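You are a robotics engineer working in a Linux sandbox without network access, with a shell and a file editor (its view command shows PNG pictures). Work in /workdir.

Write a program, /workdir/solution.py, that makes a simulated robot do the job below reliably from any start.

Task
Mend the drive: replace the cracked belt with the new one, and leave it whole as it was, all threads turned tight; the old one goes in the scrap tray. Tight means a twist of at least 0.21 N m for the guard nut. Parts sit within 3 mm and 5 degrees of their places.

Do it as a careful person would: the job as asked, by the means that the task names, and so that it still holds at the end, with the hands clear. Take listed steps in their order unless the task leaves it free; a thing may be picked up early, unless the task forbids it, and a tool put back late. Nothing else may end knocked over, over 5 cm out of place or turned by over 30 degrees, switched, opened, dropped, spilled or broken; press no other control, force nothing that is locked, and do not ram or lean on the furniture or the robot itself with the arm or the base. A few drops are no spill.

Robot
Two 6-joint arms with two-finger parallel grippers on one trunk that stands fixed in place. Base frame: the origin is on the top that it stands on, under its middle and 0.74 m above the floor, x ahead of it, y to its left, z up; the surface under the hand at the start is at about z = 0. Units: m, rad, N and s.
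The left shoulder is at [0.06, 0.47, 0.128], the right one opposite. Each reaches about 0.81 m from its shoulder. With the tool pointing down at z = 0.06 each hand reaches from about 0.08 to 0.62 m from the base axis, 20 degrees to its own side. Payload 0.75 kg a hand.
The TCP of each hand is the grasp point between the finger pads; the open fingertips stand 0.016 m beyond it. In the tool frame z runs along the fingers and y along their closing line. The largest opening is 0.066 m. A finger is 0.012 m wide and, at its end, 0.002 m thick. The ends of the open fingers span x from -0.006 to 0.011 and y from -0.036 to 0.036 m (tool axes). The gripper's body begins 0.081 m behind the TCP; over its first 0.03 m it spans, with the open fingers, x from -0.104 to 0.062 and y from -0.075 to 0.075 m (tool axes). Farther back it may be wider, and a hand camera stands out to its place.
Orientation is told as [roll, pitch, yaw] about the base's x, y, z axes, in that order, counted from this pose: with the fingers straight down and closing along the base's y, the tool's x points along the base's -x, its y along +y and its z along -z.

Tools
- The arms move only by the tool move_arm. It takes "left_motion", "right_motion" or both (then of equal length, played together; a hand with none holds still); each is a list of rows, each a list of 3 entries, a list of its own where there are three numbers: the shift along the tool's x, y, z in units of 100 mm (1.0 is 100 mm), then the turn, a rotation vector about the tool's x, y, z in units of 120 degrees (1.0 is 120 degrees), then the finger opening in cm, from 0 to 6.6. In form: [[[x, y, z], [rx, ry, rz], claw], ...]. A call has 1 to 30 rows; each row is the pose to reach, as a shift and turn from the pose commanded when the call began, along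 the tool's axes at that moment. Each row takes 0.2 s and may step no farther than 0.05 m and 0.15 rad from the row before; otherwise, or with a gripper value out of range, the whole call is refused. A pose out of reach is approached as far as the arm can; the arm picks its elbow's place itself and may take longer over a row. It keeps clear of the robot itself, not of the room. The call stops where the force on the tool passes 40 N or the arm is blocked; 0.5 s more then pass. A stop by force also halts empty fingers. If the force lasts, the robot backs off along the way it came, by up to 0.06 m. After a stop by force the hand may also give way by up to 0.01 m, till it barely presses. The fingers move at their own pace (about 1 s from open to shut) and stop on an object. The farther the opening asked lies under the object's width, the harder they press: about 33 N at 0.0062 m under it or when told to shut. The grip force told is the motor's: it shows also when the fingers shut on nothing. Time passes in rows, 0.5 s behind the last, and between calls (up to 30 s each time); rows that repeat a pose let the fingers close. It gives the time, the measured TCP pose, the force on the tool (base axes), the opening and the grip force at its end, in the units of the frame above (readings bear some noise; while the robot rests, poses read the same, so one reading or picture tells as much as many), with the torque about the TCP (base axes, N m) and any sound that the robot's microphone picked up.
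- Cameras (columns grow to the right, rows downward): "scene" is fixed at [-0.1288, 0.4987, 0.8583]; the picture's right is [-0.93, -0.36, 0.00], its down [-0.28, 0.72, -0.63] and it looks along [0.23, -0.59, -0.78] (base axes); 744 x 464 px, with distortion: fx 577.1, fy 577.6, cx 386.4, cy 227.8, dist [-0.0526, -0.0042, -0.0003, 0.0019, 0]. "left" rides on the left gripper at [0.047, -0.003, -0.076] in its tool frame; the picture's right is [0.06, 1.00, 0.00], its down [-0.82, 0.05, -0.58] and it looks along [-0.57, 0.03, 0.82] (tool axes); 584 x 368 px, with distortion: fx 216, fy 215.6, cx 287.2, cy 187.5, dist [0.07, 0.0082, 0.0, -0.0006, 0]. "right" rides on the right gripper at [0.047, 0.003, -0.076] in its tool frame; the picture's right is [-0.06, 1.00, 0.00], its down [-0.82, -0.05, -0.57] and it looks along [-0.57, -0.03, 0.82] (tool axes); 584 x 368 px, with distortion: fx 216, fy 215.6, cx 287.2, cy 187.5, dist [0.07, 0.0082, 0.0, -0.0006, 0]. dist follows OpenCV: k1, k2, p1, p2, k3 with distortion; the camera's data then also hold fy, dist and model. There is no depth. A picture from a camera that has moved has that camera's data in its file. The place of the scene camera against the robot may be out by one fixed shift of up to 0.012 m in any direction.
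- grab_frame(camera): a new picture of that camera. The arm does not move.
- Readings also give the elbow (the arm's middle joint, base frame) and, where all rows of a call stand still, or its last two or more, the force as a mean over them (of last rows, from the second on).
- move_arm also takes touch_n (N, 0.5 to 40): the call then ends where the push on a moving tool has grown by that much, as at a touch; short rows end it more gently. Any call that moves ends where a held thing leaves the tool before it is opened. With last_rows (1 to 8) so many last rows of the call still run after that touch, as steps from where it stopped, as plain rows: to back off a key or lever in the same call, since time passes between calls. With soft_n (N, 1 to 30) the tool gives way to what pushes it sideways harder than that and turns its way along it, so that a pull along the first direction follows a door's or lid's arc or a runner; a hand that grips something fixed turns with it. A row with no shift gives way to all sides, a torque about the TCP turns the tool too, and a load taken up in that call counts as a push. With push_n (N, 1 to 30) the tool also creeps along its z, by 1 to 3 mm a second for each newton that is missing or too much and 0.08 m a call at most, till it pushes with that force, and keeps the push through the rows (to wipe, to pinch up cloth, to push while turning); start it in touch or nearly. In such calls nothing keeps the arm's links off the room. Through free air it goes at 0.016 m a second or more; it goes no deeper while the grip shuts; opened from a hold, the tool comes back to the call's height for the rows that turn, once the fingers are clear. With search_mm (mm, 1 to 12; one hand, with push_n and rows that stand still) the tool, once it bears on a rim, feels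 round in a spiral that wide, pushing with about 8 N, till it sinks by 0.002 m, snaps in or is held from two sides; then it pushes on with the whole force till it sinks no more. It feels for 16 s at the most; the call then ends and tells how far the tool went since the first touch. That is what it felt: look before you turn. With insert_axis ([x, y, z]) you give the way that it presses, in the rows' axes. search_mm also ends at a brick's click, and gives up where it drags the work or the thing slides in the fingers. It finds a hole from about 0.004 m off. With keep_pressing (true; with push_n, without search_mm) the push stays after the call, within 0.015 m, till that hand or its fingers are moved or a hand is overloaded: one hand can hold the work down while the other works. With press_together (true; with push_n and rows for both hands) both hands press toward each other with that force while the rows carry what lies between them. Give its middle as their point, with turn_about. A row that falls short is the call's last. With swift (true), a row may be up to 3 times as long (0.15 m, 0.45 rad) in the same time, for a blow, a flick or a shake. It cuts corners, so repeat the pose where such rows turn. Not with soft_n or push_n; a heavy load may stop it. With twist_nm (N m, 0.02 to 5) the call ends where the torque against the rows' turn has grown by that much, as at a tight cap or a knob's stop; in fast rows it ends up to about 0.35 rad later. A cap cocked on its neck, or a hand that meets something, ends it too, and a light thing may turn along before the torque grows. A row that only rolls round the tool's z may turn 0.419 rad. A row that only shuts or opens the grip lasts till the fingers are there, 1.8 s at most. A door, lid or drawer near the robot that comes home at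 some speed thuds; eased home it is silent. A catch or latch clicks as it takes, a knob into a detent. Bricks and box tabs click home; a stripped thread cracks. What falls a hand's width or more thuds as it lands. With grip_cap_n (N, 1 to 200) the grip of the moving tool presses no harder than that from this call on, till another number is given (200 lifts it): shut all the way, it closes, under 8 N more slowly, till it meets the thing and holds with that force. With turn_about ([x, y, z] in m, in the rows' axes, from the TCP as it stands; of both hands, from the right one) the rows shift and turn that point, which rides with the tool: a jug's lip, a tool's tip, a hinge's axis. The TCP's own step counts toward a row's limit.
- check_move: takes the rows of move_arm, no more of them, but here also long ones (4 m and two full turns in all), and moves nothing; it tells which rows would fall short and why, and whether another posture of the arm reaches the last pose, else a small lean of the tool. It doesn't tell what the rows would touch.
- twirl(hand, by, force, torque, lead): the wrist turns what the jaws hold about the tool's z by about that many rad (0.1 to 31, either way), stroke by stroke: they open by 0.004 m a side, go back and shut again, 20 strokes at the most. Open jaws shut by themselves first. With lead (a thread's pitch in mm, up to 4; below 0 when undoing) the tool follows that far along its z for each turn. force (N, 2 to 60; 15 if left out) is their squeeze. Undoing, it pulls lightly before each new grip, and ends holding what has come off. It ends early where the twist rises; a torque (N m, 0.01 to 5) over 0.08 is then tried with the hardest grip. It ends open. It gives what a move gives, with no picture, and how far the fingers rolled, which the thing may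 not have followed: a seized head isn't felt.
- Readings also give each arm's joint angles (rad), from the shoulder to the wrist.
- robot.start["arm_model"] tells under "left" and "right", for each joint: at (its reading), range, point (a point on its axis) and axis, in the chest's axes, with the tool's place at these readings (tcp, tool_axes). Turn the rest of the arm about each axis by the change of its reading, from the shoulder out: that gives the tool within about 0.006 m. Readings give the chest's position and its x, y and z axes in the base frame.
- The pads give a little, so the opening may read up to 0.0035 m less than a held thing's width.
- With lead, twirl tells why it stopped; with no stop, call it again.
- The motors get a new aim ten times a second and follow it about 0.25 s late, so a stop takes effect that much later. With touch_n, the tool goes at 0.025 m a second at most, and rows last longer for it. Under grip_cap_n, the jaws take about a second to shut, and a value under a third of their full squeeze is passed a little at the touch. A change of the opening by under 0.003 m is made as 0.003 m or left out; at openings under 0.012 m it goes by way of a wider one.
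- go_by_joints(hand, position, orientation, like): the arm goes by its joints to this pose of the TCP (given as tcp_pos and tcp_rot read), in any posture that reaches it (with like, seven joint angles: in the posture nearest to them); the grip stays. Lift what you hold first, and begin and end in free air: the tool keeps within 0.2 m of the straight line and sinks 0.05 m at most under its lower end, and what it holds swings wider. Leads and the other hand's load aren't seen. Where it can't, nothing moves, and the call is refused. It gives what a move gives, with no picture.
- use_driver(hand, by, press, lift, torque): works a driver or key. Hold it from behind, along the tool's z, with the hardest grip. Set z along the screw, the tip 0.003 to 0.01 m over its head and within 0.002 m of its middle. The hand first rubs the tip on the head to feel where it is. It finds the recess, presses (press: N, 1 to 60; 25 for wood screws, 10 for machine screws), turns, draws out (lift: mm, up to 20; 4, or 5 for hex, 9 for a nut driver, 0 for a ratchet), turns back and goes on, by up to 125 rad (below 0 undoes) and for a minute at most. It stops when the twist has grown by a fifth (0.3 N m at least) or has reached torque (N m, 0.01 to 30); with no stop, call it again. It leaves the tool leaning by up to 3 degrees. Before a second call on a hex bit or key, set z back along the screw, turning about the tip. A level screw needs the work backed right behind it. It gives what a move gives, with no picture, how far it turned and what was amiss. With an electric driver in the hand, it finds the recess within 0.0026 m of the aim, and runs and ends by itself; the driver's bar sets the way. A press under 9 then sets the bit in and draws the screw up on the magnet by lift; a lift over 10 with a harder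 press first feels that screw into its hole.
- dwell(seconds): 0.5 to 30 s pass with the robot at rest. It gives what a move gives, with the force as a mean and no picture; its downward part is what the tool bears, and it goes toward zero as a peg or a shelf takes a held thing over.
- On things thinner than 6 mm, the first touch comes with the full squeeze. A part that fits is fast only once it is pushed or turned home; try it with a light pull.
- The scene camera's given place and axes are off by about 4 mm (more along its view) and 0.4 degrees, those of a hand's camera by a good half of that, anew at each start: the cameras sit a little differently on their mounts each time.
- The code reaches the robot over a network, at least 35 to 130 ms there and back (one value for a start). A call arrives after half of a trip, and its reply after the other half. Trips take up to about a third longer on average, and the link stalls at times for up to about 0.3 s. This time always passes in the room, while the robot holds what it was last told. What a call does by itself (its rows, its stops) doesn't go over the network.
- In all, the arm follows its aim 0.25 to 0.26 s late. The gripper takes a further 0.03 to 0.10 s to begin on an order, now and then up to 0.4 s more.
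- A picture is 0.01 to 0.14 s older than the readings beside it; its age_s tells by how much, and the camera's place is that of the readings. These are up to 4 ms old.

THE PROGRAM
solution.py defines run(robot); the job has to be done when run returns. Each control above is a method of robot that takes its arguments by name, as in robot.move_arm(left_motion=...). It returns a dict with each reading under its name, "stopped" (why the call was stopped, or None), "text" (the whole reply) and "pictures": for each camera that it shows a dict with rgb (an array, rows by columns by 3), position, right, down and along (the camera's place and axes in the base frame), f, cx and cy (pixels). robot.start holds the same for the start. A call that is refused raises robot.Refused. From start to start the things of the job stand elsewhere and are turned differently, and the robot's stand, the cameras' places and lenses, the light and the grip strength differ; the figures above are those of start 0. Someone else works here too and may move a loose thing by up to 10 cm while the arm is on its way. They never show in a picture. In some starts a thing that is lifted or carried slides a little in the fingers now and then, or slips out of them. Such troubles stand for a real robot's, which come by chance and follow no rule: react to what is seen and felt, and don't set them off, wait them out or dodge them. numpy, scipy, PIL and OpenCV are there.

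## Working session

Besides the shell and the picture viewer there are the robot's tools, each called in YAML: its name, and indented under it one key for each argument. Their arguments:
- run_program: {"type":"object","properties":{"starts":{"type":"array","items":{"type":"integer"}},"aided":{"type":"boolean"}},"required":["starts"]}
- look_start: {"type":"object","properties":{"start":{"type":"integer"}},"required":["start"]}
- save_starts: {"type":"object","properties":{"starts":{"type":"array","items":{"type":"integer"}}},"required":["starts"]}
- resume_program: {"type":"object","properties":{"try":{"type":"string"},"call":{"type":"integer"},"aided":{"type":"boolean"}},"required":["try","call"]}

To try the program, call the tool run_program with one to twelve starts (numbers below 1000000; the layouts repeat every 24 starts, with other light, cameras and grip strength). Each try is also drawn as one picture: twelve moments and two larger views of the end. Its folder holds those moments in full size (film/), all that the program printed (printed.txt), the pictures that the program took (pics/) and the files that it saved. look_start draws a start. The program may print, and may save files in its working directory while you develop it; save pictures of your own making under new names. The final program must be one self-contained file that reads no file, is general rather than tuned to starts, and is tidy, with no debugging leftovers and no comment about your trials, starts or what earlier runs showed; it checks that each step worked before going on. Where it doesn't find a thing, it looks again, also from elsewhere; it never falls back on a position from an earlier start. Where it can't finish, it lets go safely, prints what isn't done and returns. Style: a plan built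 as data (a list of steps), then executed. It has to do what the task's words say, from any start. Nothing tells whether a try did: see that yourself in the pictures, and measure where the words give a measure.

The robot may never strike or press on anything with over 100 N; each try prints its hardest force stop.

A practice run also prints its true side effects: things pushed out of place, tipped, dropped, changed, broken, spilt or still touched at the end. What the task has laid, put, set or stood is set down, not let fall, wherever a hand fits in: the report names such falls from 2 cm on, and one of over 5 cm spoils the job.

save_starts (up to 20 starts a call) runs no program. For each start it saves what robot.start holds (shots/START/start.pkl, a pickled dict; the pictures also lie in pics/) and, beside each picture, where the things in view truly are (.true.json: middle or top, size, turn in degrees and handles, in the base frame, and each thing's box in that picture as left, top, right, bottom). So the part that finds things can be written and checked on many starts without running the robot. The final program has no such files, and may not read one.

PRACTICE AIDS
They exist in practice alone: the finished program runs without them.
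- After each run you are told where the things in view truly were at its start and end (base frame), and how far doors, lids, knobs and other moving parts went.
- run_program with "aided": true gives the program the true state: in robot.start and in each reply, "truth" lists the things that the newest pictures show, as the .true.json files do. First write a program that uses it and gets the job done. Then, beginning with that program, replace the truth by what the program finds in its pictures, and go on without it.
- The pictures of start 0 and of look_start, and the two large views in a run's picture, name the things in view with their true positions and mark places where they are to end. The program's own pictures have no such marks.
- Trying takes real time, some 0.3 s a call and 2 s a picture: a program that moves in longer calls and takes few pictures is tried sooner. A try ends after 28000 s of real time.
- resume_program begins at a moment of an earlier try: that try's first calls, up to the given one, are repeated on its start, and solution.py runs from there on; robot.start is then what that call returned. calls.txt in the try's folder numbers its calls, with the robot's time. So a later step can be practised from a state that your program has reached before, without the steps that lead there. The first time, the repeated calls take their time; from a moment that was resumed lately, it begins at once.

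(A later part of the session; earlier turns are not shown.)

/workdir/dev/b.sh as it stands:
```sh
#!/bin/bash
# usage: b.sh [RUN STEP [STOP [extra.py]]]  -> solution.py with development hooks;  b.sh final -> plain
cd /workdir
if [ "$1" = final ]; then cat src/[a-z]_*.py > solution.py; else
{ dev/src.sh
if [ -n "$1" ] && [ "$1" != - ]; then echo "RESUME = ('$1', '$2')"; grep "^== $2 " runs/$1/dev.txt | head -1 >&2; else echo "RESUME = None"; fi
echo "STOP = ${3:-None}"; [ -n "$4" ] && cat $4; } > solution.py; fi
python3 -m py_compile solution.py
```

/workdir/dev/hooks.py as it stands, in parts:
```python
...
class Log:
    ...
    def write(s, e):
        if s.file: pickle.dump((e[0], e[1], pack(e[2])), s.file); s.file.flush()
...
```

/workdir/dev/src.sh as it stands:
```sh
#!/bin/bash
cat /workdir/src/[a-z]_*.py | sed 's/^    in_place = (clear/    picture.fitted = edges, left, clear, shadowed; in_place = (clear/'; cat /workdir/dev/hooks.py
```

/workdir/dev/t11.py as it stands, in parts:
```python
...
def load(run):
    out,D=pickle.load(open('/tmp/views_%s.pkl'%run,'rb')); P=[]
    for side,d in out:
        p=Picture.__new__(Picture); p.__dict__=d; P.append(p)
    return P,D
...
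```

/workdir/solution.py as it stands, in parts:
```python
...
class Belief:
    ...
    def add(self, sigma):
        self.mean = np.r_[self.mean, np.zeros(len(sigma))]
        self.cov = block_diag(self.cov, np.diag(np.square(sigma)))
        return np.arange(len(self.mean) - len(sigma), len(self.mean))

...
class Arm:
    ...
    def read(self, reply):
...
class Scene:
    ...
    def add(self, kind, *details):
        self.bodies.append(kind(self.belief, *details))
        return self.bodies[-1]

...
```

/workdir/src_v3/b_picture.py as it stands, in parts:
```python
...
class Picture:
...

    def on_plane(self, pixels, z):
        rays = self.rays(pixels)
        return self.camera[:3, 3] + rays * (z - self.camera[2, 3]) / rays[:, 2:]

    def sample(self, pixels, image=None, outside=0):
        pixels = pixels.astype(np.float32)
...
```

```bash
cd /workdir && sed -n 1400,1720p solution.py
```

```text
    def insert(self, arm, rest=0.0):
        """Lower the load onto its pin or pins till it is at rest over its place; returns the tool's pose there."""
        part = arm.load
        turn = self.easiest([(turn, arm, [self.tool_for(arm, spun(part.home(), turn))], 0) for turn in part.turns],
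                            [part], part.claw)

        def goal(shift, height):
            return self.tool_for(arm, spun(part.home(), turn) @ flat(*shift, height))

        self.travel(arm, goal(NUDGES[0], part.entry + 25 * MM))
        for shift in NUDGES:
            self.line_up(arm, lambda: goal(shift, part.entry + 4 * MM), part.play, part.play, 1.2 * DEG)
            self.sink(arm, goal(shift, rest))
            self.sees_load(arm)
            if part.over_home() < rest + 0.35 * (part.entry - rest):
                return goal(shift, rest)
            self.back_out(arm)
        raise Trouble(f"the {part.name} does not go into its place")

    def leave_at_home(self, arm):
        """Let go of a fitted part and check that it sits in its place."""
        part = arm.load
        self.let_go(arm, part.owner, part.place[2, 3], spread(0.7, 2, 1.5, 0.5))
        if part.over_home() > 0.45 * part.entry:
            raise Trouble(f"the {part.name} does not sit in its place")
        part.mount()

    def wind_back(self, arm, nut, angle):
        """Roll the open fingers round a nut, and back to a height that suits all of its thread."""
        too_high = arm.pose()[2, 3] - (nut.home() @ nut.grips[0])[2, 3] - 0.4 * FREE_NUT
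        arm.roll([(angle, 0.8 * too_high, arm.claw)])

    def spin(self, arm, nut, angle, **options):
        """Turn a nut by about an angle, stroke by stroke; ends with open fingers, or early where it is stopped."""
        shut, clear = nut.width - 9 * MM, nut.width + 9 * MM
        room = arm.roll_room()[::int(np.sign(angle))]
        stroke = room[1] - room[0]
        for count in range(int(np.ceil(angle / stroke))):
            self.wind_back(arm, nut, -stroke if count else room[0])
            arm.roll([(0, 0, shut), (stroke, stroke / (2 * np.pi) * PITCH, shut)], **options)
            stopped = arm.stopped
            arm.set_claw(clear)
            if stopped:
                return

    def tighten(self, arm, nut):
        """Turn a nut on in small steps till it takes well over the twist asked for; False if it runs freely."""
        def twist():
            arm.roll([(5 * DEG, 0, arm.claw)] * 2)
            return -arm.torque @ arm.pose()[:3, 2]

        self.wind_back(arm, nut, arm.roll_room().mean() - 50 * DEG)
        idle, before = np.mean([twist() for _ in range(4)]), 0
        arm.set_claw(0)
        for count in range(14):
            now = twist() - idle
            tight = (before + now) / 2 > TIGHT + 0.07
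            if tight or count > 2 and max(before, now) < 0.08:
                break
            before = now
        arm.roll([(-2 * DEG, 0, 0), (-2 * DEG, 0, nut.width + 9 * MM)])
        return tight

    # ---- the steps

    def survey(self):
        """Find the drive, the tray and the new belt, learn both arms' errors from them, and map the table."""
        views = []

        def record(arm):
            views.append((arm, arm.picture()))
            arm.find_mount([picture for other, picture in views if other is arm])
            views[-1][1].camera = arm.eye()
            return views[-1][1]

        def study(arm, rough=()):
            picture = record(arm)
            if self.look(arm, rough=rough, picture=picture):
                for part in (self.tray, self.new_belt):
                    if not part.is_placed():
                        self.spot(arm, picture, part)

        def draw_map():
            for arm, picture in views:
                picture.camera = arm.pose(joints=picture.joints) @ arm.mount
            self.map_table([picture for _, picture in views])

        for arm, side in zip(self.arms, (1, -1)):
            for swing in (70, -60):
                self.hop(arm, REST + [0, 0, 0, 0, 0, side * swing * DEG])
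                record(arm)
        for arm in self.arms:
            if not self.drive.is_placed():
                self.hop(arm, arm.viewpoint(TABLE_MIDDLE, *HIGH_VIEWS[0]))
                self.spot_drive(arm, record(arm))
        if not (self.drive.is_placed() or any(self.spot_drive(arm, record(arm)) for arm in self.sweep())):
            raise Trouble("the drive is nowhere to be seen")
        self.near, self.far = sorted(self.arms, key=lambda arm: arm.stretch(self.drive.pose()))
        for arm in (self.near, self.far):
            for k, details in enumerate(HIGH_VIEWS):
                self.hop(arm, arm.viewpoint(self.drive.pose(), *details))
                study(arm, [] if k else [self.drive, self.guard])
            self.hop(arm, arm.viewpoint(self.drive.pose(), *HIGH_VIEWS[0]))
        draw_map()
        for arm, details in product((self.far, self.near), LOW_VIEWS):
            self.travel(arm, arm.cartesian([arm.viewpoint(self.drive.pose(), *details)])[0])
            study(arm)
        self.find(self.tray)
        self.find(self.new_belt)
        draw_map()

    def unscrew(self, nut):
        self.find(nut)
        if nut.parent is self.drive:
            arm, grip, _ = self.reach_for(nut, [self.near])
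            for _ in range(3):
                self.spin(arm, nut, -(THREAD + np.pi) * max(0, 1 - nut.off_home()[2] / FREE_NUT) - np.pi)
                arm.roll([(arm.roll_room().mean(), 0, nut.claw)])
                nut.put(self.drive, raised(nut.place, FREE_NUT), spread(0.3, 3, 0.5, 0))
                self.confirm(arm, nut)
                if nut.off_home()[2] > FREE_NUT - 0.8 * MM:
                    break
            turn = heading(arm.pose()) - heading(nut.pose() @ grip)
            arm.trim(spun(nut.pose() @ grip, turn), 1 * MM, 1 * MM)
            self.pick_up(arm, nut, grip, turn)
        self.take_off(nut)

    def take_off(self, part):
        self.park(self.take(part, self.arms))

    def inspect_pulleys(self):
        """Find out which way round the pulleys sit."""
        for details in PULLEY_VIEWS:
            self.travel(self.near, self.near.cartesian([self.near.viewpoint(self.drive.pose(), *details)])[0])
            picture = self.near.picture()
            for yaw in (0, np.pi):
                self.wheels.put(self.drive, flat(yaw=yaw), np.zeros(6))
                if self.look(self.near, *self.flanges, picture=picture):
                    return
        raise Trouble("the pulleys are not where they should be")

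    def scrap(self, belt):
        def place(grip, yaw):
            """The belt's pose in the tray, with room for the outer finger."""
            return self.tray.pose() @ flat(0, 0, 8 * MM, yaw) @ flat(0, -12 * MM * np.sign(grip[1, 3]))

        def easier(grip, arms):
            return min((0, np.pi), key=lambda yaw: min(strain(arm, place(grip, yaw) @ grip) for arm in arms))

        self.find(self.tray)
        arm = self.take(belt, self.arms, lambda grip: [place(grip, easier(grip, self.arms)) @ grip])
        yaw = easier(belt.grip, [arm])
        self.set_down(arm, lambda: place(belt.grip, yaw), self.tray, 55 * MM)

    def fit_belt(self, belt):
        """Dip the belt's small end round its pulley, draw it snug there, and lower the large end."""
        arm = self.take(belt, self.arms, lambda grip: [belt.home() @ grip] * 2)

        def goal(x, y, z, pitch):
            """The tool's pose with the belt's small end so many mm off its place, and pitched there in degrees."""
            off = nudge([x * MM, y * MM, z * MM, 0, pitch * DEG, 0])
            return self.tool_for(arm, belt.home() @ SMALL_END @ off @ inv(SMALL_END))

        def pull():
            return arm.force @ belt.home()[:3, 0]

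        self.travel(arm, goal(0, 0, 39, 0))
        for y in (0, 0, 1.5, -1.5):
            self.line_up(arm, lambda: goal(7, y, 23, 7), 0.6 * MM, 2.5 * MM, 0.9 * DEG)
            self.sink(arm, goal(7, y, 9, 7), lowest=2 * MM)
            arm.feel([goal(4, y, 9, 7)])
            drag = max(pull(), 3)
            for x in np.arange(2.5, -6, -1.5):
                if not arm.feel([goal(x, y, 9, 7)]) or pull() > drag + 5:
                    break
            arm.relax()
            self.check_load(arm)
            x, y, z = (inv(belt.home() @ SMALL_END) @ belt.pose() @ SMALL_END)[:3, 3] / MM
            if z < 16 and abs(x) < 5:
                arm.feel([goal(x, y, 8, 5.5), goal(x, y, 4, 2.5)], 1.2 * MM)
                if self.work_down(arm, goal(x, y, 0, 0)):
                    return self.leave_at_home(arm)
            self.back_out(arm)
        raise Trouble(f"the {belt.name} does not go over the pulleys")

    def work_down(self, arm, goal):
        """Press the hooked belt down, swinging it about the small pulley till it drops round the large one."""
        centre = (arm.load.home() @ SMALL_END)[:3, 3]
        for swing in np.array([0, 2, 4]) * DEG:
            if swing:
                pressing = raised(goal, arm.aim()[2, 3] - goal[2, 3])
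                arm.feel([spun(pressing, angle, centre) for angle in (swing, -swing, 0)], 0.4 * MM)
            self.sink(arm, goal)
            self.sees_load(arm)
            if arm.load.over_home() < 10 * MM:
                return True
        return False

    def fit_flange(self, flange):
        arm = self.take(flange, self.arms)
        arm.heard = ""
        self.sink(arm, self.insert(arm), 36, until=lambda: "snap" in arm.heard)
        if "snap" not in arm.heard:
            arm.send([(np.zeros(6), 0)] * 6, push_n=30)
        if "snap" not in arm.heard:
            raise Trouble(f"the {flange.name} does not snap home")
        self.leave_at_home(arm)

    def fit_guard(self, guard):
        arm = self.take(guard, self.arms, lambda grip: [guard.home() @ grip])
        self.insert(arm)
        self.leave_at_home(arm)

    def screw_on(self, nut):
        self.find(nut)
        off_thread = nut.parent is not self.drive or nut.off_home()[2] > FREE_NUT + 3 * MM
        if off_thread:
            arm = self.take(nut, [self.near])
            self.insert(arm, FREE_NUT)
            arm.relax()
            nut.put(self.drive, raised(nut.place, FREE_NUT), spread(0.3, 1, 0.5, 0))
            self.open_and_rise(arm, nut)
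        arm, _, _ = self.reach_for(nut, [self.near])
        if off_thread:
            self.spin(arm, nut, THREAD - 2.5 * np.pi, twist_nm=0.3)
        for _ in range(10):
            self.spin(arm, nut, 3 * np.pi, twist_nm=0.14, rate=0.25)
            tight = self.tighten(arm, nut)
            if tight:
                break
        arm.roll([(arm.roll_room().mean(), 0, nut.claw)])
        nut.put(self.drive, nut.place, spread(0.3, 3, 0.5, 0))
        self.open_and_rise(arm, nut)
        self.confirm(arm, nut, loose=not tight)
        if not tight or nut.off_home()[2] > 0.6 * FREE_NUT:
            raise Trouble(f"the {nut.name} is not tight")
        nut.mount()

    def clear_hands(self):
        for arm in self.arms:
            self.travel(arm, arm.cartesian([REST])[0])

    # ---- when a step fails

    def recover(self):
        """Empty the hands and get them off the work: what is on its pins stays there, anything else is parked."""
        for arm in self.arms:
            part = arm.load
            if part and arm.gap < 0.4 * part.width:
                part.lose()
                arm.load = None
            arm.relax()
            if arm.load and part.is_near_home(part.pose()[:3, 3]) and part.over_home() < part.entry - 3 * MM:
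                part.hand_to(part.owner, part.doubt(spread(1, 3, 2, 1)))
                arm.load = None
            if not arm.load:
                arm.set_claw(np.clip(arm.gap + 10 * MM, max(arm.claw, 20 * MM), OPEN))
            if arm.pose()[2, 3] < 0.2:
                self.rise(arm, 30 * MM)
            if arm.load:
                self.park(arm)

    def unload(self):
        """Set down what a hand still holds right where it is."""
        for arm in self.arms:
            if arm.load:
                part = arm.load
                self.sink(arm, raised(arm.pose(), TIP - arm.pose()[2, 3]), 6, 0)
                part.lose()
                self.open_and_rise(arm, part)


PLAN = [("look over the table", Job.survey),
        ("take off the first nut", Job.unscrew, "first nut"),
        ("take off the second nut", Job.unscrew, "second nut"),
        ("take off the guard", Job.take_off, "guard"),
        ("look at the pulleys", Job.inspect_pulleys),
        ("take off the large flange", Job.take_off, "large flange"),
        ("take off the small flange", Job.take_off, "small flange"),
        ("put the cracked belt in the scrap tray", Job.scrap, "cracked belt"),
        ("fit the new belt", Job.fit_belt, "new belt"),
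        ("press on the large flange", Job.fit_flange, "large flange"),
        ("press on the small flange", Job.fit_flange, "small flange"),
        ("put on the guard", Job.fit_guard, "guard"),
        ("screw the first nut tight", Job.screw_on, "first nut"),
        ("screw the second nut tight", Job.screw_on, "second nut"),
        ("take the hands away", Job.clear_hands)]
WAY_OUT = [("empty the hands", Job.recover), ("set down what is held", Job.unload), PLAN[-1]]
TRIES = 6


def attempt(robot, job, step, failures=0):
    """Do one step that has failed so many times before; False if it did not work."""
    title, action, *names = step
    try:
        if failures:
            job.recover()
        if failures >= TRIES // 2:
            job.clear_hands()
        action(job, *map(job.named, names))
        return True
    except (Trouble, robot.Refused) as trouble:
        print(f"{title}: {trouble}")
        return False


def carry_out(robot, job, steps):
    for number, step in enumerate(steps):
        job.tried_grips.clear()
        if not any(attempt(robot, job, step, failures) for failures in range(TRIES)):
            for last in WAY_OUT:
                attempt(robot, job, last)
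            print("Not done: " + "; ".join(title for title, *_ in steps[number:]))
            return
    print("The belt is replaced and the drive is whole again.")


def run(robot):
    carry_out(robot, Job(robot), PLAN)
```

```bash
cd /workdir && python3 - <<'E'
import re,glob
for f in sorted(glob.glob('src/[a-z]_*.py')):
    s=open(f).read()
    print(f, repr(s[:12]), repr(s[-12:]))
E
python3 - <<'E'
import ast,re,collections
s=open('/workdir/solution.py').read()
t=ast.parse(s)
names=set()
for n in ast.walk(t):
    if isinstance(n,(ast.FunctionDef,ast.ClassDef)): names.add(n.name)
    if isinstance(n,ast.Name) and isinstance(n.ctx,ast.Store): names.add(n.id)
    if isinstance(n,ast.Attribute) and isinstance(n.ctx,ast.Store): names.add(n.attr)
    if isinstance(n,ast.alias): names.add(n.asname or n.name)
    if isinstance(n,ast.arg): names.add(n.arg)
for k in sorted(names):
    if len(re.findall(r'\b'+re.escape(k)+r'\b',s))<2: print('unused?',k)
E
```

```text
src/a_geometry.py '"""Replace t' 'ow), 0, 1)\n\n'
src/b_picture.py '\n# ---------' '.items()})\n\n'
src/c_belief.py '\n# ---------' 's.items()}\n\n'
src/d_arm.py '\n# ---------' 'd) < 0.6))\n\n'
src/e_models.py '\n\n# --------' '0 * MM, RED\n'
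src/f_sight.py '\n\n# --------' '  return {}\n'
src/g_bench.py '\n\n# --------' ' part.claw)\n'
src/h_job.py '\n\n# --------' 'bot), PLAN)\n'
unused? __len__
unused? on_plane
unused? run
```

```bash
cd /workdir && cp -r src src_v4 && python3 - <<'E'
p='src/b_picture.py'
s=open(p).read()
old='''    def on_plane(self, pixels, z):
        rays = self.rays(pixels)
        return self.camera[:3, 3] + rays * (z - self.camera[2, 3]) / rays[:, 2:]

'''
assert old in s
open(p,'w').write(s.replace(old,''))
p='src/e_models.py'
s=open(p).read()
open(p,'w').write(s[1:])
E
dev/b.sh final && grep -n -B3 "^# ------" solution.py | grep -c . ; grep -c on_plane solution.py; python3 - <<'E'
s=open('/workdir/solution.py').read()
print('\n\n\n\n' in s, len(s.splitlines()), max(map(len,s.splitlines())))
E
cp solution.py final_a.py
```

```text
44
0
False 1714 120
```

run_program:
  starts: [100,101,102,103,104,105,106,107,108,109,110,111]
  aided: false

```text
start 100: the program ran to its end; ended at 895 s after 500 calls; force stops 0; side effects: none; picture: runs/030_start100/film.png
truly, at the start (base frame, m): large toothed pulley middle [0.18, -0.152, 0.063], turned 90.0 degrees; small toothed pulley middle [0.18, -0.04, 0.063], turned 90.0 degrees; new belt middle [0.303, 0.017, 0.008], turned 140.0 degrees; belt guard middle [0.18, -0.1, 0.11], turned 90.0 degrees; large pulley flange middle [0.18, -0.152, 0.082], turned 90.0 degrees; guard nut middle [0.18, -0.212, 0.117], turned 90.0 degrees; small pulley flange middle [0.18, -0.04, 0.082], turned 90.0 degrees; guard nut middle [0.18, 0.012, 0.117], turned 90.0 degrees; cracked belt middle [0.18, -0.101, 0.064], turned 90.0 degrees; scrap tray top [0.214, 0.249, 0.008], turned -1.0 degrees; scrap tray middle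 [0.214, 0.249, 0.023], turned 179.0 degrees
truly, at the end (base frame, m): large toothed pulley middle [0.18, -0.152, 0.063], turned 88.0 degrees; small toothed pulley middle [0.18, -0.04, 0.063], turned 84.0 degrees; new belt middle [0.181, -0.101, 0.064], turned 90.0 degrees; belt guard middle [0.181, -0.1, 0.11], turned 90.0 degrees; large pulley flange middle [0.18, -0.152, 0.082], turned 94.0 degrees; guard nut middle [0.18, -0.212, 0.117], turned -177.0 degrees; small pulley flange middle [0.18, -0.04, 0.082], turned 135.0 degrees; guard nut middle [0.18, 0.012, 0.117], turned -164.0 degrees; cracked belt middle [0.216, 0.262, 0.016], turned 180.0 degrees; scrap tray top [0.214, 0.249, 0.008], turned -1.0 degrees; scrap tray middle [0.214, 0.249, 0.023], turned 179.0 degrees
The belt is replaced and the drive is whole again.

start 101: the program ran to its end; ended at 934 s after 496 calls; force stops 0; side effects: none; picture: runs/030_start101/film.png
truly, at the start (base frame, m): large toothed pulley middle [0.12, 0.152, 0.063], turned -90.0 degrees; new belt middle [0.035, -0.181, 0.008], turned -100.0 degrees; belt guard middle [0.12, 0.1, 0.11], turned -90.0 degrees; large pulley flange middle [0.12, 0.152, 0.082], turned -90.0 degrees; guard nut middle [0.12, 0.212, 0.117], turned -90.0 degrees; guard nut middle [0.12, -0.012, 0.117], turned -90.0 degrees; cracked belt middle [0.12, 0.101, 0.064], turned -90.0 degrees; scrap tray top [0.195, -0.22, 0.008], turned 90.0 degrees; leaflet middle [0.419, 0.225, 0.133], turned -92.0 degrees; scrap tray middle [0.195, -0.22, 0.023], turned -90.0 degrees
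truly, at the end (base frame, m): large toothed pulley middle [0.12, 0.152, 0.063], turned -90.0 degrees; new belt middle [0.119, 0.102, 0.064], turned -90.0 degrees; belt guard middle [0.12, 0.1, 0.11], turned -90.0 degrees; guard nut middle [0.12, 0.212, 0.117], turned 18.0 degrees; guard nut middle [0.12, -0.012, 0.117], turned 47.0 degrees; cracked belt middle [0.187, -0.225, 0.016], turned -90.0 degrees; scrap tray top [0.2, -0.221, 0.008], turned 90.0 degrees; leaflet middle [0.419, 0.225, 0.133], turned -92.0 degrees; scrap tray middle [0.2, -0.221, 0.023], turned -90.0 degrees; roll of belting middle [0.62, -0.48, 0.02], turned 90.0 degrees
The belt is replaced and the drive is whole again.

start 102: the program ran to its end; ended at 885 s after 487 calls; force stops 0; side effects: none; picture: runs/030_start102/film.png
truly, at the start (base frame, m): large toothed pulley middle [0.13, -0.152, 0.063], turned 90.0 degrees; small toothed pulley middle [0.13, -0.04, 0.063], turned 90.0 degrees; new belt middle [0.25, 0.092, 0.008], turned 92.0 degrees; belt guard middle [0.13, -0.1, 0.11], turned 90.0 degrees; large pulley flange middle [0.13, -0.152, 0.082], turned 90.0 degrees; guard nut middle [0.13, -0.212, 0.117], turned 90.0 degrees; small pulley flange middle [0.13, -0.04, 0.082], turned 90.0 degrees; guard nut middle [0.13, 0.012, 0.117], turned 90.0 degrees; cracked belt middle [0.13, -0.101, 0.064], turned 90.0 degrees; scrap tray middle [0.055, 0.22, 0.023], turned 90.0 degrees
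truly, at the end (base frame, m): large toothed pulley middle [0.13, -0.152, 0.063], turned 92.0 degrees; small toothed pulley middle [0.13, -0.04, 0.063], turned 90.0 degrees; new belt middle [0.131, -0.101, 0.064], turned 90.0 degrees; belt guard middle [0.131, -0.1, 0.11], turned 90.0 degrees; large pulley flange middle [0.13, -0.152, 0.082], turned 165.0 degrees; guard nut middle [0.13, -0.212, 0.117], turned 155.0 degrees; small pulley flange middle [0.13, -0.04, 0.082], turned 119.0 degrees; guard nut middle [0.13, 0.012, 0.117], turned -154.0 degrees; cracked belt middle [0.067, 0.22, 0.016], turned 90.0 degrees; scrap tray top [0.055, 0.22, 0.008], turned -90.0 degrees
The belt is replaced and the drive is whole again.

start 103: the program ran to its end; ended at 904 s after 513 calls; force stops 0; side effects: none; picture: runs/030_start103/film.png
truly, at the start (base frame, m): large toothed pulley middle [0.13, -0.152, 0.063], turned 90.0 degrees; small toothed pulley middle [0.13, -0.04, 0.063], turned 90.0 degrees; new belt middle [0.215, 0.1, 0.008], turned 91.0 degrees; belt guard middle [0.13, -0.1, 0.11], turned 90.0 degrees; large pulley flange middle [0.13, -0.152, 0.082], turned 90.0 degrees; guard nut middle [0.13, -0.212, 0.117], turned 90.0 degrees; small pulley flange middle [0.13, -0.04, 0.082], turned 90.0 degrees; guard nut middle [0.13, 0.012, 0.117], turned 90.0 degrees; cracked belt middle [0.13, -0.101, 0.064], turned 90.0 degrees; scrap tray top [0.055, 0.22, 0.008], turned -90.0 degrees; scrap tray middle [0.055, 0.22, 0.023], turned 90.0 degrees
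truly, at the end (base frame, m): large toothed pulley middle [0.13, -0.152, 0.063], turned 90.0 degrees; small toothed pulley middle [0.13, -0.04, 0.063], turned 91.0 degrees; new belt middle [0.131, -0.101, 0.064], turned 90.0 degrees; belt guard middle [0.129, -0.1, 0.11], turned 90.0 degrees; large pulley flange middle [0.13, -0.152, 0.082], turned 169.0 degrees; guard nut middle [0.13, -0.212, 0.117], turned -145.0 degrees; small pulley flange middle [0.13, -0.04, 0.082], turned 120.0 degrees; guard nut middle [0.13, 0.012, 0.117], turned -180.0 degrees; cracked belt middle [0.069, 0.22, 0.016], turned 90.0 degrees; scrap tray top [0.055, 0.22, 0.008], turned -90.0 degrees
The belt is replaced and the drive is whole again.

start 104: the program ran to its end; ended at 900 s after 505 calls; force stops 1, the hardest at 40 N; side effects: none; picture: runs/030_start104/film.png
truly, at the start (base frame, m): large toothed pulley middle [0.12, 0.152, 0.063], turned -90.0 degrees; small toothed pulley middle [0.12, 0.04, 0.063], turned -90.0 degrees; new belt middle [0.032, -0.178, 0.008], turned -80.0 degrees; belt guard middle [0.12, 0.1, 0.11], turned -90.0 degrees; large pulley flange middle [0.12, 0.152, 0.082], turned -90.0 degrees; guard nut middle [0.12, 0.212, 0.117], turned -90.0 degrees; guard nut middle [0.12, -0.012, 0.117], turned -90.0 degrees; cracked belt middle [0.12, 0.101, 0.064], turned -90.0 degrees; scrap tray top [0.195, -0.22, 0.008], turned 90.0 degrees; leaflet middle [0.447, 0.209, 0.133], turned -95.0 degrees; scrap tray middle [0.195, -0.22, 0.023], turned -90.0 degrees
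truly, at the end (base frame, m): large toothed pulley middle [0.12, 0.152, 0.063], turned -90.0 degrees; small toothed pulley middle [0.12, 0.04, 0.063], turned -88.0 degrees; new belt middle [0.119, 0.102, 0.064], turned -90.0 degrees; belt guard middle [0.12, 0.1, 0.11], turned -90.0 degrees; large pulley flange middle [0.12, 0.152, 0.082], turned -90.0 degrees; guard nut middle [0.12, 0.212, 0.117], turned 105.0 degrees; guard nut middle [0.12, -0.012, 0.117], turned 82.0 degrees; cracked belt middle [0.188, -0.222, 0.016], turned -91.0 degrees; scrap tray top [0.201, -0.22, 0.008], turned 90.0 degrees; leaflet middle [0.447, 0.209, 0.133], turned -95.0 degrees; scrap tray middle [0.201, -0.22, 0.023], turned -90.0 degrees; roll of belting middle [0.62, -0.48, 0.02], turned 90.0 degrees
The belt is replaced and the drive is whole again.

start 105: the program ran to its end; ended at 906 s after 494 calls; force stops 0; side effects: none; picture: runs/030_start105/film.png
truly, at the start (base frame, m): large toothed pulley middle [0.12, 0.152, 0.063], turned -90.0 degrees; small toothed pulley middle [0.12, 0.04, 0.063], turned -90.0 degrees; new belt middle [0.019, -0.214, 0.008], turned 153.0 degrees; belt guard middle [0.12, 0.1, 0.11], turned -90.0 degrees; large pulley flange middle [0.12, 0.152, 0.082], turned -90.0 degrees; guard nut middle [0.12, 0.212, 0.117], turned -90.0 degrees; small pulley flange middle [0.12, 0.04, 0.082], turned -90.0 degrees; guard nut middle [0.12, -0.012, 0.117], turned -90.0 degrees; cracked belt middle [0.12, 0.101, 0.064], turned -90.0 degrees; scrap tray top [0.195, -0.22, 0.008], turned 90.0 degrees; leaflet middle [0.411, 0.06, 0.133], turned -92.0 degrees; scrap tray middle [0.195, -0.22, 0.023], turned -90.0 degrees
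truly, at the end (base frame, m): large toothed pulley middle [0.12, 0.152, 0.063], turned -90.0 degrees; small toothed pulley middle [0.12, 0.04, 0.063], turned -80.0 degrees; new belt middle [0.119, 0.102, 0.064], turned -89.0 degrees; belt guard middle [0.119, 0.099, 0.11], turned -90.0 degrees; large pulley flange middle [0.12, 0.152, 0.082], turned -105.0 degrees; guard nut middle [0.12, 0.212, 0.117], turned 39.0 degrees; small pulley flange middle [0.12, 0.04, 0.082], turned -75.0 degrees; guard nut middle [0.12, -0.012, 0.117], turned 45.0 degrees; cracked belt middle [0.181, -0.218, 0.016], turned -90.0 degrees; scrap tray top [0.193, -0.22, 0.008], turned 90.0 degrees; scrap tray middle [0.193, -0.22, 0.023], turned -90.0 degrees; roll of belting middle [0.62, -0.48, 0.02], turned 90.0 degrees
The belt is replaced and the drive is whole again.

start 106: the program ran to its end; ended at 904 s after 490 calls; force stops 0; side effects: none; picture: runs/030_start106/film.png
truly, at the start (base frame, m): large toothed pulley middle [0.12, 0.152, 0.063], turned -90.0 degrees; small toothed pulley middle [0.12, 0.04, 0.063], turned -90.0 degrees; new belt middle [0.048, -0.264, 0.008], turned -93.0 degrees; belt guard middle [0.12, 0.1, 0.11], turned -90.0 degrees; large pulley flange middle [0.12, 0.152, 0.082], turned -90.0 degrees; guard nut middle [0.12, 0.212, 0.117], turned -90.0 degrees; small pulley flange middle [0.12, 0.04, 0.082], turned -90.0 degrees; guard nut middle [0.12, -0.012, 0.117], turned -90.0 degrees; cracked belt middle [0.12, 0.101, 0.064], turned -90.0 degrees; scrap tray top [0.195, -0.22, 0.008], turned 90.0 degrees; scrap tray middle [0.195, -0.22, 0.023], turned -90.0 degrees; leaflet middle [0.505, -0.019, 0.133], turned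 -73.0 degrees
truly, at the end (base frame, m): large toothed pulley middle [0.12, 0.152, 0.063], turned -89.0 degrees; small toothed pulley middle [0.12, 0.04, 0.063], turned -98.0 degrees; new belt middle [0.12, 0.102, 0.064], turned -90.0 degrees; belt guard middle [0.12, 0.099, 0.11], turned -90.0 degrees; large pulley flange middle [0.12, 0.152, 0.082], turned -134.0 degrees; guard nut middle [0.12, 0.212, 0.117], turned 70.0 degrees; small pulley flange middle [0.12, 0.04, 0.082], turned -150.0 degrees; guard nut middle [0.12, -0.012, 0.117], turned 15.0 degrees; cracked belt middle [0.182, -0.221, 0.016], turned -90.0 degrees; scrap tray top [0.195, -0.22, 0.008], turned 90.0 degrees; scrap tray middle [0.195, -0.22, 0.023], turned -90.0 degrees; roll of belting middle [0.62, -0.48, 0.02], turned 90.0 degrees
The belt is replaced and the drive is whole again.

start 107: the program ran to its end; ended at 948 s after 515 calls; force stops 0; side effects: none; picture: runs/030_start107/film.png
truly, at the start (base frame, m): large toothed pulley middle [0.12, 0.152, 0.063], turned -90.0 degrees; small toothed pulley middle [0.12, 0.04, 0.063], turned -90.0 degrees; new belt middle [0.023, -0.146, 0.008], turned -50.0 degrees; belt guard middle [0.12, 0.1, 0.11], turned -90.0 degrees; large pulley flange middle [0.12, 0.152, 0.082], turned -90.0 degrees; guard nut middle [0.12, 0.212, 0.117], turned -90.0 degrees; small pulley flange middle [0.12, 0.04, 0.082], turned -90.0 degrees; guard nut middle [0.12, -0.012, 0.117], turned -90.0 degrees; cracked belt middle [0.12, 0.101, 0.064], turned -90.0 degrees; scrap tray top [0.195, -0.22, 0.008], turned 90.0 degrees; leaflet middle [0.47, 0.203, 0.133], turned -77.0 degrees; scrap tray middle [0.195, -0.22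, 0.023], turned -90.0 degrees
truly, at the end (base frame, m): large toothed pulley middle [0.12, 0.152, 0.063], turned -90.0 degrees; small toothed pulley middle [0.12, 0.04, 0.063], turned -91.0 degrees; new belt middle [0.119, 0.102, 0.064], turned -90.0 degrees; belt guard middle [0.119, 0.1, 0.11], turned -90.0 degrees; large pulley flange middle [0.12, 0.152, 0.082], turned -78.0 degrees; guard nut middle [0.12, 0.212, 0.117], turned 64.0 degrees; small pulley flange middle [0.12, 0.04, 0.082], turned -90.0 degrees; guard nut middle [0.12, -0.012, 0.117], turned 97.0 degrees; cracked belt middle [0.182, -0.219, 0.016], turned -90.0 degrees; scrap tray top [0.195, -0.22, 0.008], turned 90.0 degrees; leaflet middle [0.47, 0.203, 0.133], turned -77.0 degrees; scrap tray middle [0.195, -0.22, 0.023], turned -90.0 degrees; roll of belting middle [0.62, -0.48, 0.02], turned 90.0 degrees
The belt is replaced and the drive is whole again.

start 108: the program ran to its end; ended at 883 s after 489 calls; force stops 0; side effects: none; picture: runs/030_start108/film.png
truly, at the start (base frame, m): large toothed pulley middle [0.13, -0.202, 0.063], turned 90.0 degrees; small toothed pulley middle [0.13, -0.09, 0.063], turned 90.0 degrees; new belt middle [0.25, -0.052, 0.008], turned -76.0 degrees; belt guard middle [0.13, -0.15, 0.11], turned 90.0 degrees; large pulley flange middle [0.13, -0.202, 0.082], turned 90.0 degrees; guard nut middle [0.13, -0.262, 0.117], turned 90.0 degrees; small pulley flange middle [0.13, -0.09, 0.082], turned 90.0 degrees; guard nut middle [0.13, -0.038, 0.117], turned 90.0 degrees; cracked belt middle [0.13, -0.151, 0.064], turned 90.0 degrees; scrap tray top [0.165, 0.164, 0.008], turned 18.0 degrees
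truly, at the end (base frame, m): large toothed pulley middle [0.13, -0.202, 0.063], turned 90.0 degrees; small toothed pulley middle [0.13, -0.09, 0.063], turned 90.0 degrees; new belt middle [0.131, -0.152, 0.064], turned 90.0 degrees; belt guard middle [0.129, -0.149, 0.11], turned 90.0 degrees; large pulley flange middle [0.13, -0.202, 0.082], turned 121.0 degrees; guard nut middle [0.13, -0.262, 0.117], turned -160.0 degrees; small pulley flange middle [0.13, -0.09, 0.082], turned 130.0 degrees; guard nut middle [0.13, -0.038, 0.117], turned -110.0 degrees; cracked belt middle [0.159, 0.173, 0.016], turned -162.0 degrees; scrap tray top [0.165, 0.164, 0.008], turned 18.0 degrees; scrap tray middle [0.165, 0.164, 0.023], turned -162.0 degrees
The belt is replaced and the drive is whole again.

start 109: the program ran to its end; ended at 940 s after 508 calls; force stops 0; side effects: none; picture: runs/030_start109/film.png
truly, at the start (base frame, m): large toothed pulley middle [0.18, -0.152, 0.063], turned 90.0 degrees; small toothed pulley middle [0.18, -0.04, 0.063], turned 90.0 degrees; new belt middle [0.276, 0.047, 0.008], turned 73.0 degrees; belt guard middle [0.18, -0.1, 0.11], turned 90.0 degrees; large pulley flange middle [0.18, -0.152, 0.082], turned 90.0 degrees; guard nut middle [0.18, -0.212, 0.117], turned 90.0 degrees; small pulley flange middle [0.18, -0.04, 0.082], turned 90.0 degrees; guard nut middle [0.18, 0.012, 0.117], turned 90.0 degrees; cracked belt middle [0.18, -0.101, 0.064], turned 90.0 degrees; scrap tray middle [0.105, 0.22, 0.023], turned 90.0 degrees
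truly, at the end (base frame, m): large toothed pulley middle [0.18, -0.152, 0.063], turned 90.0 degrees; small toothed pulley middle [0.18, -0.04, 0.063], turned 87.0 degrees; new belt middle [0.18, -0.102, 0.064], turned 90.0 degrees; belt guard middle [0.181, -0.1, 0.11], turned 90.0 degrees; large pulley flange middle [0.18, -0.152, 0.082], turned 94.0 degrees; guard nut middle [0.18, -0.212, 0.117], turned -175.0 degrees; small pulley flange middle [0.18, -0.04, 0.082], turned 120.0 degrees; guard nut middle [0.18, 0.012, 0.117], turned -132.0 degrees; cracked belt middle [0.118, 0.22, 0.016], turned 90.0 degrees; scrap tray top [0.105, 0.22, 0.008], turned -90.0 degrees; scrap tray middle [0.105, 0.22, 0.023], turned 90.0 degrees
put on the guard: the guard is not where it was
The belt is replaced and the drive is whole again.

start 110: the program ran to its end; ended at 955 s after 500 calls; force stops 0; side effects: none; picture: runs/030_start110/film.png
truly, at the start (base frame, m): new belt middle [0.273, -0.008, 0.008], turned -78.0 degrees; belt guard middle [0.18, -0.1, 0.11], turned 90.0 degrees; guard nut middle [0.18, -0.212, 0.117], turned 90.0 degrees; guard nut middle [0.18, 0.012, 0.117], turned 90.0 degrees; scrap tray middle [0.105, 0.22, 0.023], turned 90.0 degrees
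truly, at the end (base frame, m): belt guard middle [0.18, -0.099, 0.11], turned 90.0 degrees; large pulley flange middle [0.18, -0.152, 0.082], turned 135.0 degrees; guard nut middle [0.18, -0.212, 0.117], turned 174.0 degrees; guard nut middle [0.18, 0.012, 0.117], turned 171.0 degrees; cracked belt middle [0.118, 0.217, 0.016], turned 90.0 degrees; scrap tray top [0.105, 0.22, 0.008], turned -90.0 degrees; scrap tray middle [0.105, 0.22, 0.023], turned 90.0 degrees
fit the new belt: the new belt is not where it was
The belt is replaced and the drive is whole again.

start 111: the program ran to its end; ended at 974 s after 529 calls; force stops 0; side effects: none; picture: runs/030_start111/film.png
truly, at the start (base frame, m): large toothed pulley middle [0.12, 0.152, 0.063], turned -90.0 degrees; small toothed pulley middle [0.12, 0.04, 0.063], turned -90.0 degrees; new belt middle [0.018, -0.171, 0.008], turned 100.0 degrees; belt guard middle [0.12, 0.1, 0.11], turned -90.0 degrees; large pulley flange middle [0.12, 0.152, 0.082], turned -90.0 degrees; guard nut middle [0.12, 0.212, 0.117], turned -90.0 degrees; small pulley flange middle [0.12, 0.04, 0.082], turned -90.0 degrees; guard nut middle [0.12, -0.012, 0.117], turned -90.0 degrees; cracked belt middle [0.12, 0.101, 0.064], turned -90.0 degrees; scrap tray top [0.195, -0.22, 0.008], turned 90.0 degrees; leaflet middle [0.401, 0.224, 0.133], turned -100.0 degrees; scrap tray middle [0.195, -0.22, 0.023], turned -90.0 degrees
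truly, at the end (base frame, m): large toothed pulley middle [0.12, 0.152, 0.063], turned -90.0 degrees; small toothed pulley middle [0.12, 0.04, 0.063], turned -81.0 degrees; new belt middle [0.119, 0.102, 0.064], turned -90.0 degrees; belt guard middle [0.119, 0.1, 0.11], turned -90.0 degrees; large pulley flange middle [0.12, 0.152, 0.082], turned -90.0 degrees; guard nut middle [0.12, 0.212, 0.117], turned 66.0 degrees; small pulley flange middle [0.12, 0.04, 0.082], turned -90.0 degrees; guard nut middle [0.12, -0.012, 0.117], turned 52.0 degrees; cracked belt middle [0.182, -0.219, 0.016], turned -90.0 degrees; leaflet middle [0.401, 0.224, 0.133], turned -100.0 degrees; scrap tray middle [0.195, -0.22, 0.023], turned -90.0 degrees; roll of belting middle [0.62, -0.48, 0.02], turned 90.0 degrees
The belt is replaced and the drive is whole again.
```

```bash
cd /workdir; ls runs/030_start110 runs/030_start110/film; ls runs/030_start110/pics | tail -8; tail -30 runs/030_start110/calls.txt | cut -c1-260; cat /tmp/tw.py; grep -n -i stop runs/030_start104/calls.txt | cut -c1-260 | head -20
```

```text
runs/030_start110:
calls.txt
film
film.png
pics
printed.txt
solution.py

runs/030_start110/film:
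00_0s.png
01_38s.png
02_87s.png
03_129s.png
04_185s.png
05_234s.png
06_328s.png
07_404s.png
08_557s.png
09_688s.png
10_903s.png
11_955s.png
499_right.json
499_right.png
506_right.json
506_right.png
511_right.json
511_right.png
546_right.json
546_right.png
471 894.3 s move_arm
472 895.4 s move_arm
473 898.9 s move_arm
474 902.8 s move_arm
475 903.8 s move_arm
476 907.3 s move_arm
477 911.1 s move_arm
478 912.1 s move_arm
479 915.5 s move_arm
480 921.4 s move_arm
481 922.4 s move_arm
482 925.8 s move_arm
483 929.9 s move_arm
484 931.0 s move_arm
485 932.3 s move_arm
486 933.3 s move_arm
487 934.3 s move_arm
488 935.4 s move_arm
489 936.4 s move_arm
490 937.8 s move_arm
491 938.8 s move_arm
492 939.9 s move_arm
493 941.1 s move_arm
494 942.4 s move_arm
495 943.3 s move_arm
496 945.3 s move_arm
497 945.4 s grab_frame
498 951.3 s move_arm
499 953.1 s move_arm
500 954.9 s move_arm
import sys,re
for run in sys.argv[1:]:
    L = open(f'/workdir/runs/{run}/dev.txt').read().split('\n'); out=[]; seq=[]
    for l in L:
        m = re.match(r'  \.(\d+) \S+ (\S+) .*\[\s*\S+\s+\S+\s+(\S+?)\s*\] F.*Tz (\S+) gap (\S+)', l)
        if l.startswith('== 1') and 'screw' in l: out.append(' ||')
        if not m: continue
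        if m[2]=='twist>roll': seq.append(float(m[4]))
        elif m[2]=='tighten>roll' and seq:
            idle=sum(seq[:4])/4; out.append(' z%s[%s]'%(m[3],' '.join('%d'%round(100*(s-idle)) for s in seq[4:]))); seq=[]
    print(run[4:], ''.join(out))
```

View /workdir/runs/030_start110/film.png

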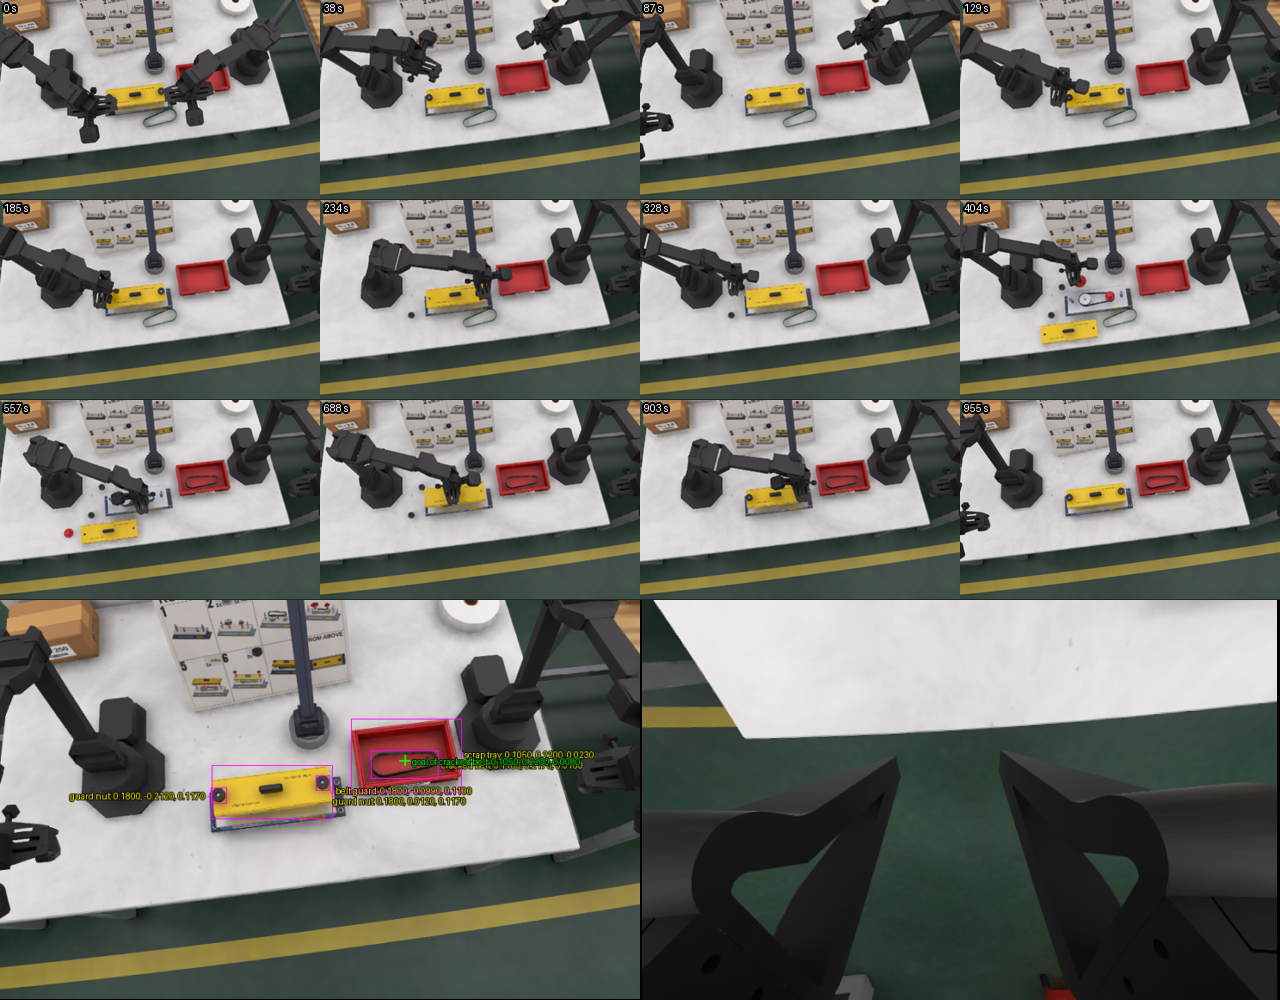

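```bash
cd /workdir && cat > /tmp/pre.py <<'E'
import glob, json, numpy as np, cv2, os, sys
tiles=[]
for d in sorted(glob.glob(f'runs/{sys.argv[1]}_start*')):
    files=sorted(glob.glob(d+'/pics/*_left.png')+glob.glob(d+'/pics/*_right.png'))
    best=None
    for f in files:
        im=cv2.imread(f).astype(float)
        b,g,r=im[...,0],im[...,1],im[...,2]
        j=json.load(open(f[:-4]+'.json'))
        z=j['position'][2]
        yellow=((np.minimum(r,g)-b)>0.35*r+10).mean()
        red=((r-np.maximum(g,b))>0.4*r+10).mean()
        n=int(os.path.basename(f)[:3])
        if n>280 and 0.19<z<0.26 and red>0.004 and yellow<0.1 and n<400: best=f
    im=cv2.imread(best); cv2.putText(im,d[-3:]+' '+os.path.basename(best),(5,20),0,0.7,(255,0,255),2)
    tiles.append(cv2.resize(im,(467,294)))
cv2.imwrite('pics/pre.png',np.vstack([np.hstack(tiles[i:i+3]) for i in range(0,len(tiles),3)]))
E
python3 /tmp/pre.py 030
```

```text
(no output)
```

View /workdir/pics/pre.png

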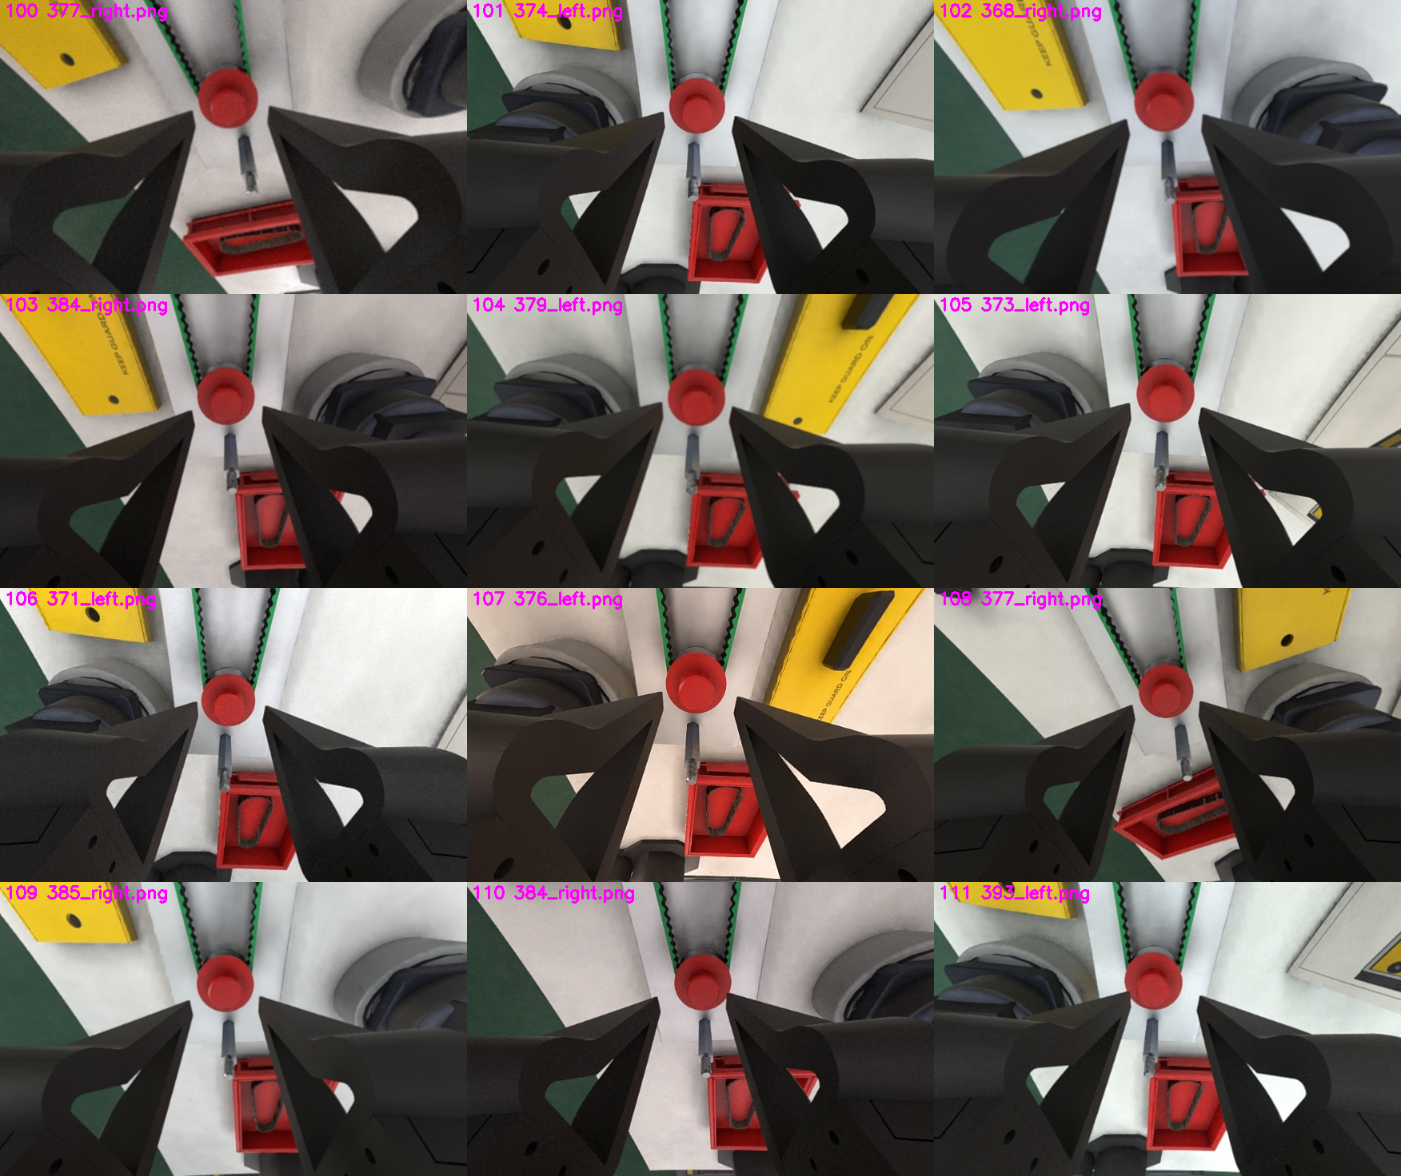

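```bash
cd /workdir && dev/b.sh - 0 && cat dev/ctx.sh
```

```text
#!/bin/bash
# ctx.sh RUN FROMCALL TOCALL : the log between two calls
awk -v a=$2 -v b=$3 '{ if (match($0,/^  \.[0-9]+/)) n=substr($1,2)+0; else if ($1=="fit") n=int($2); if (n>=a && n<=b) print }' /workdir/runs/$1/dev.txt | sed 's/_trimmed>//; s/carry_out>//; s/, [a-z ]* 0\/0.00//g' | cut -c1-${4:-175}
```

run_program:
  starts: [104]
  aided: true

```text
start 104: the program ran to its end; ended at 897 s after 494 calls; force stops 0; side effects: none; picture: runs/031_start104/film.png
truly, at the start (base frame, m): large toothed pulley middle [0.12, 0.152, 0.063], turned -90.0 degrees; small toothed pulley middle [0.12, 0.04, 0.063], turned -90.0 degrees; new belt middle [0.032, -0.178, 0.008], turned -80.0 degrees; belt guard middle [0.12, 0.1, 0.11], turned -90.0 degrees; large pulley flange middle [0.12, 0.152, 0.082], turned -90.0 degrees; guard nut middle [0.12, 0.212, 0.117], turned -90.0 degrees; guard nut middle [0.12, -0.012, 0.117], turned -90.0 degrees; cracked belt middle [0.12, 0.101, 0.064], turned -90.0 degrees; scrap tray top [0.195, -0.22, 0.008], turned 90.0 degrees; leaflet middle [0.447, 0.209, 0.133], turned -95.0 degrees; scrap tray middle [0.195, -0.22, 0.023], turned -90.0 degrees
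truly, at the end (base frame, m): large toothed pulley middle [0.12, 0.152, 0.063], turned -89.0 degrees; small toothed pulley middle [0.12, 0.04, 0.063], turned -83.0 degrees; new belt middle [0.119, 0.102, 0.064], turned -90.0 degrees; belt guard middle [0.121, 0.1, 0.11], turned -90.0 degrees; large pulley flange middle [0.12, 0.152, 0.082], turned -94.0 degrees; guard nut middle [0.12, 0.212, 0.117], turned 124.0 degrees; guard nut middle [0.12, -0.012, 0.117], turned 77.0 degrees; cracked belt middle [0.18, -0.222, 0.016], turned -89.0 degrees; scrap tray top [0.195, -0.221, 0.008], turned 90.0 degrees; leaflet middle [0.447, 0.209, 0.133], turned -95.0 degrees; scrap tray middle [0.195, -0.221, 0.023], turned -90.0 degrees; roll of belting middle [0.62, -0.48, 0.02], turned 90.0 degrees
The belt is replaced and the drive is whole again.
```

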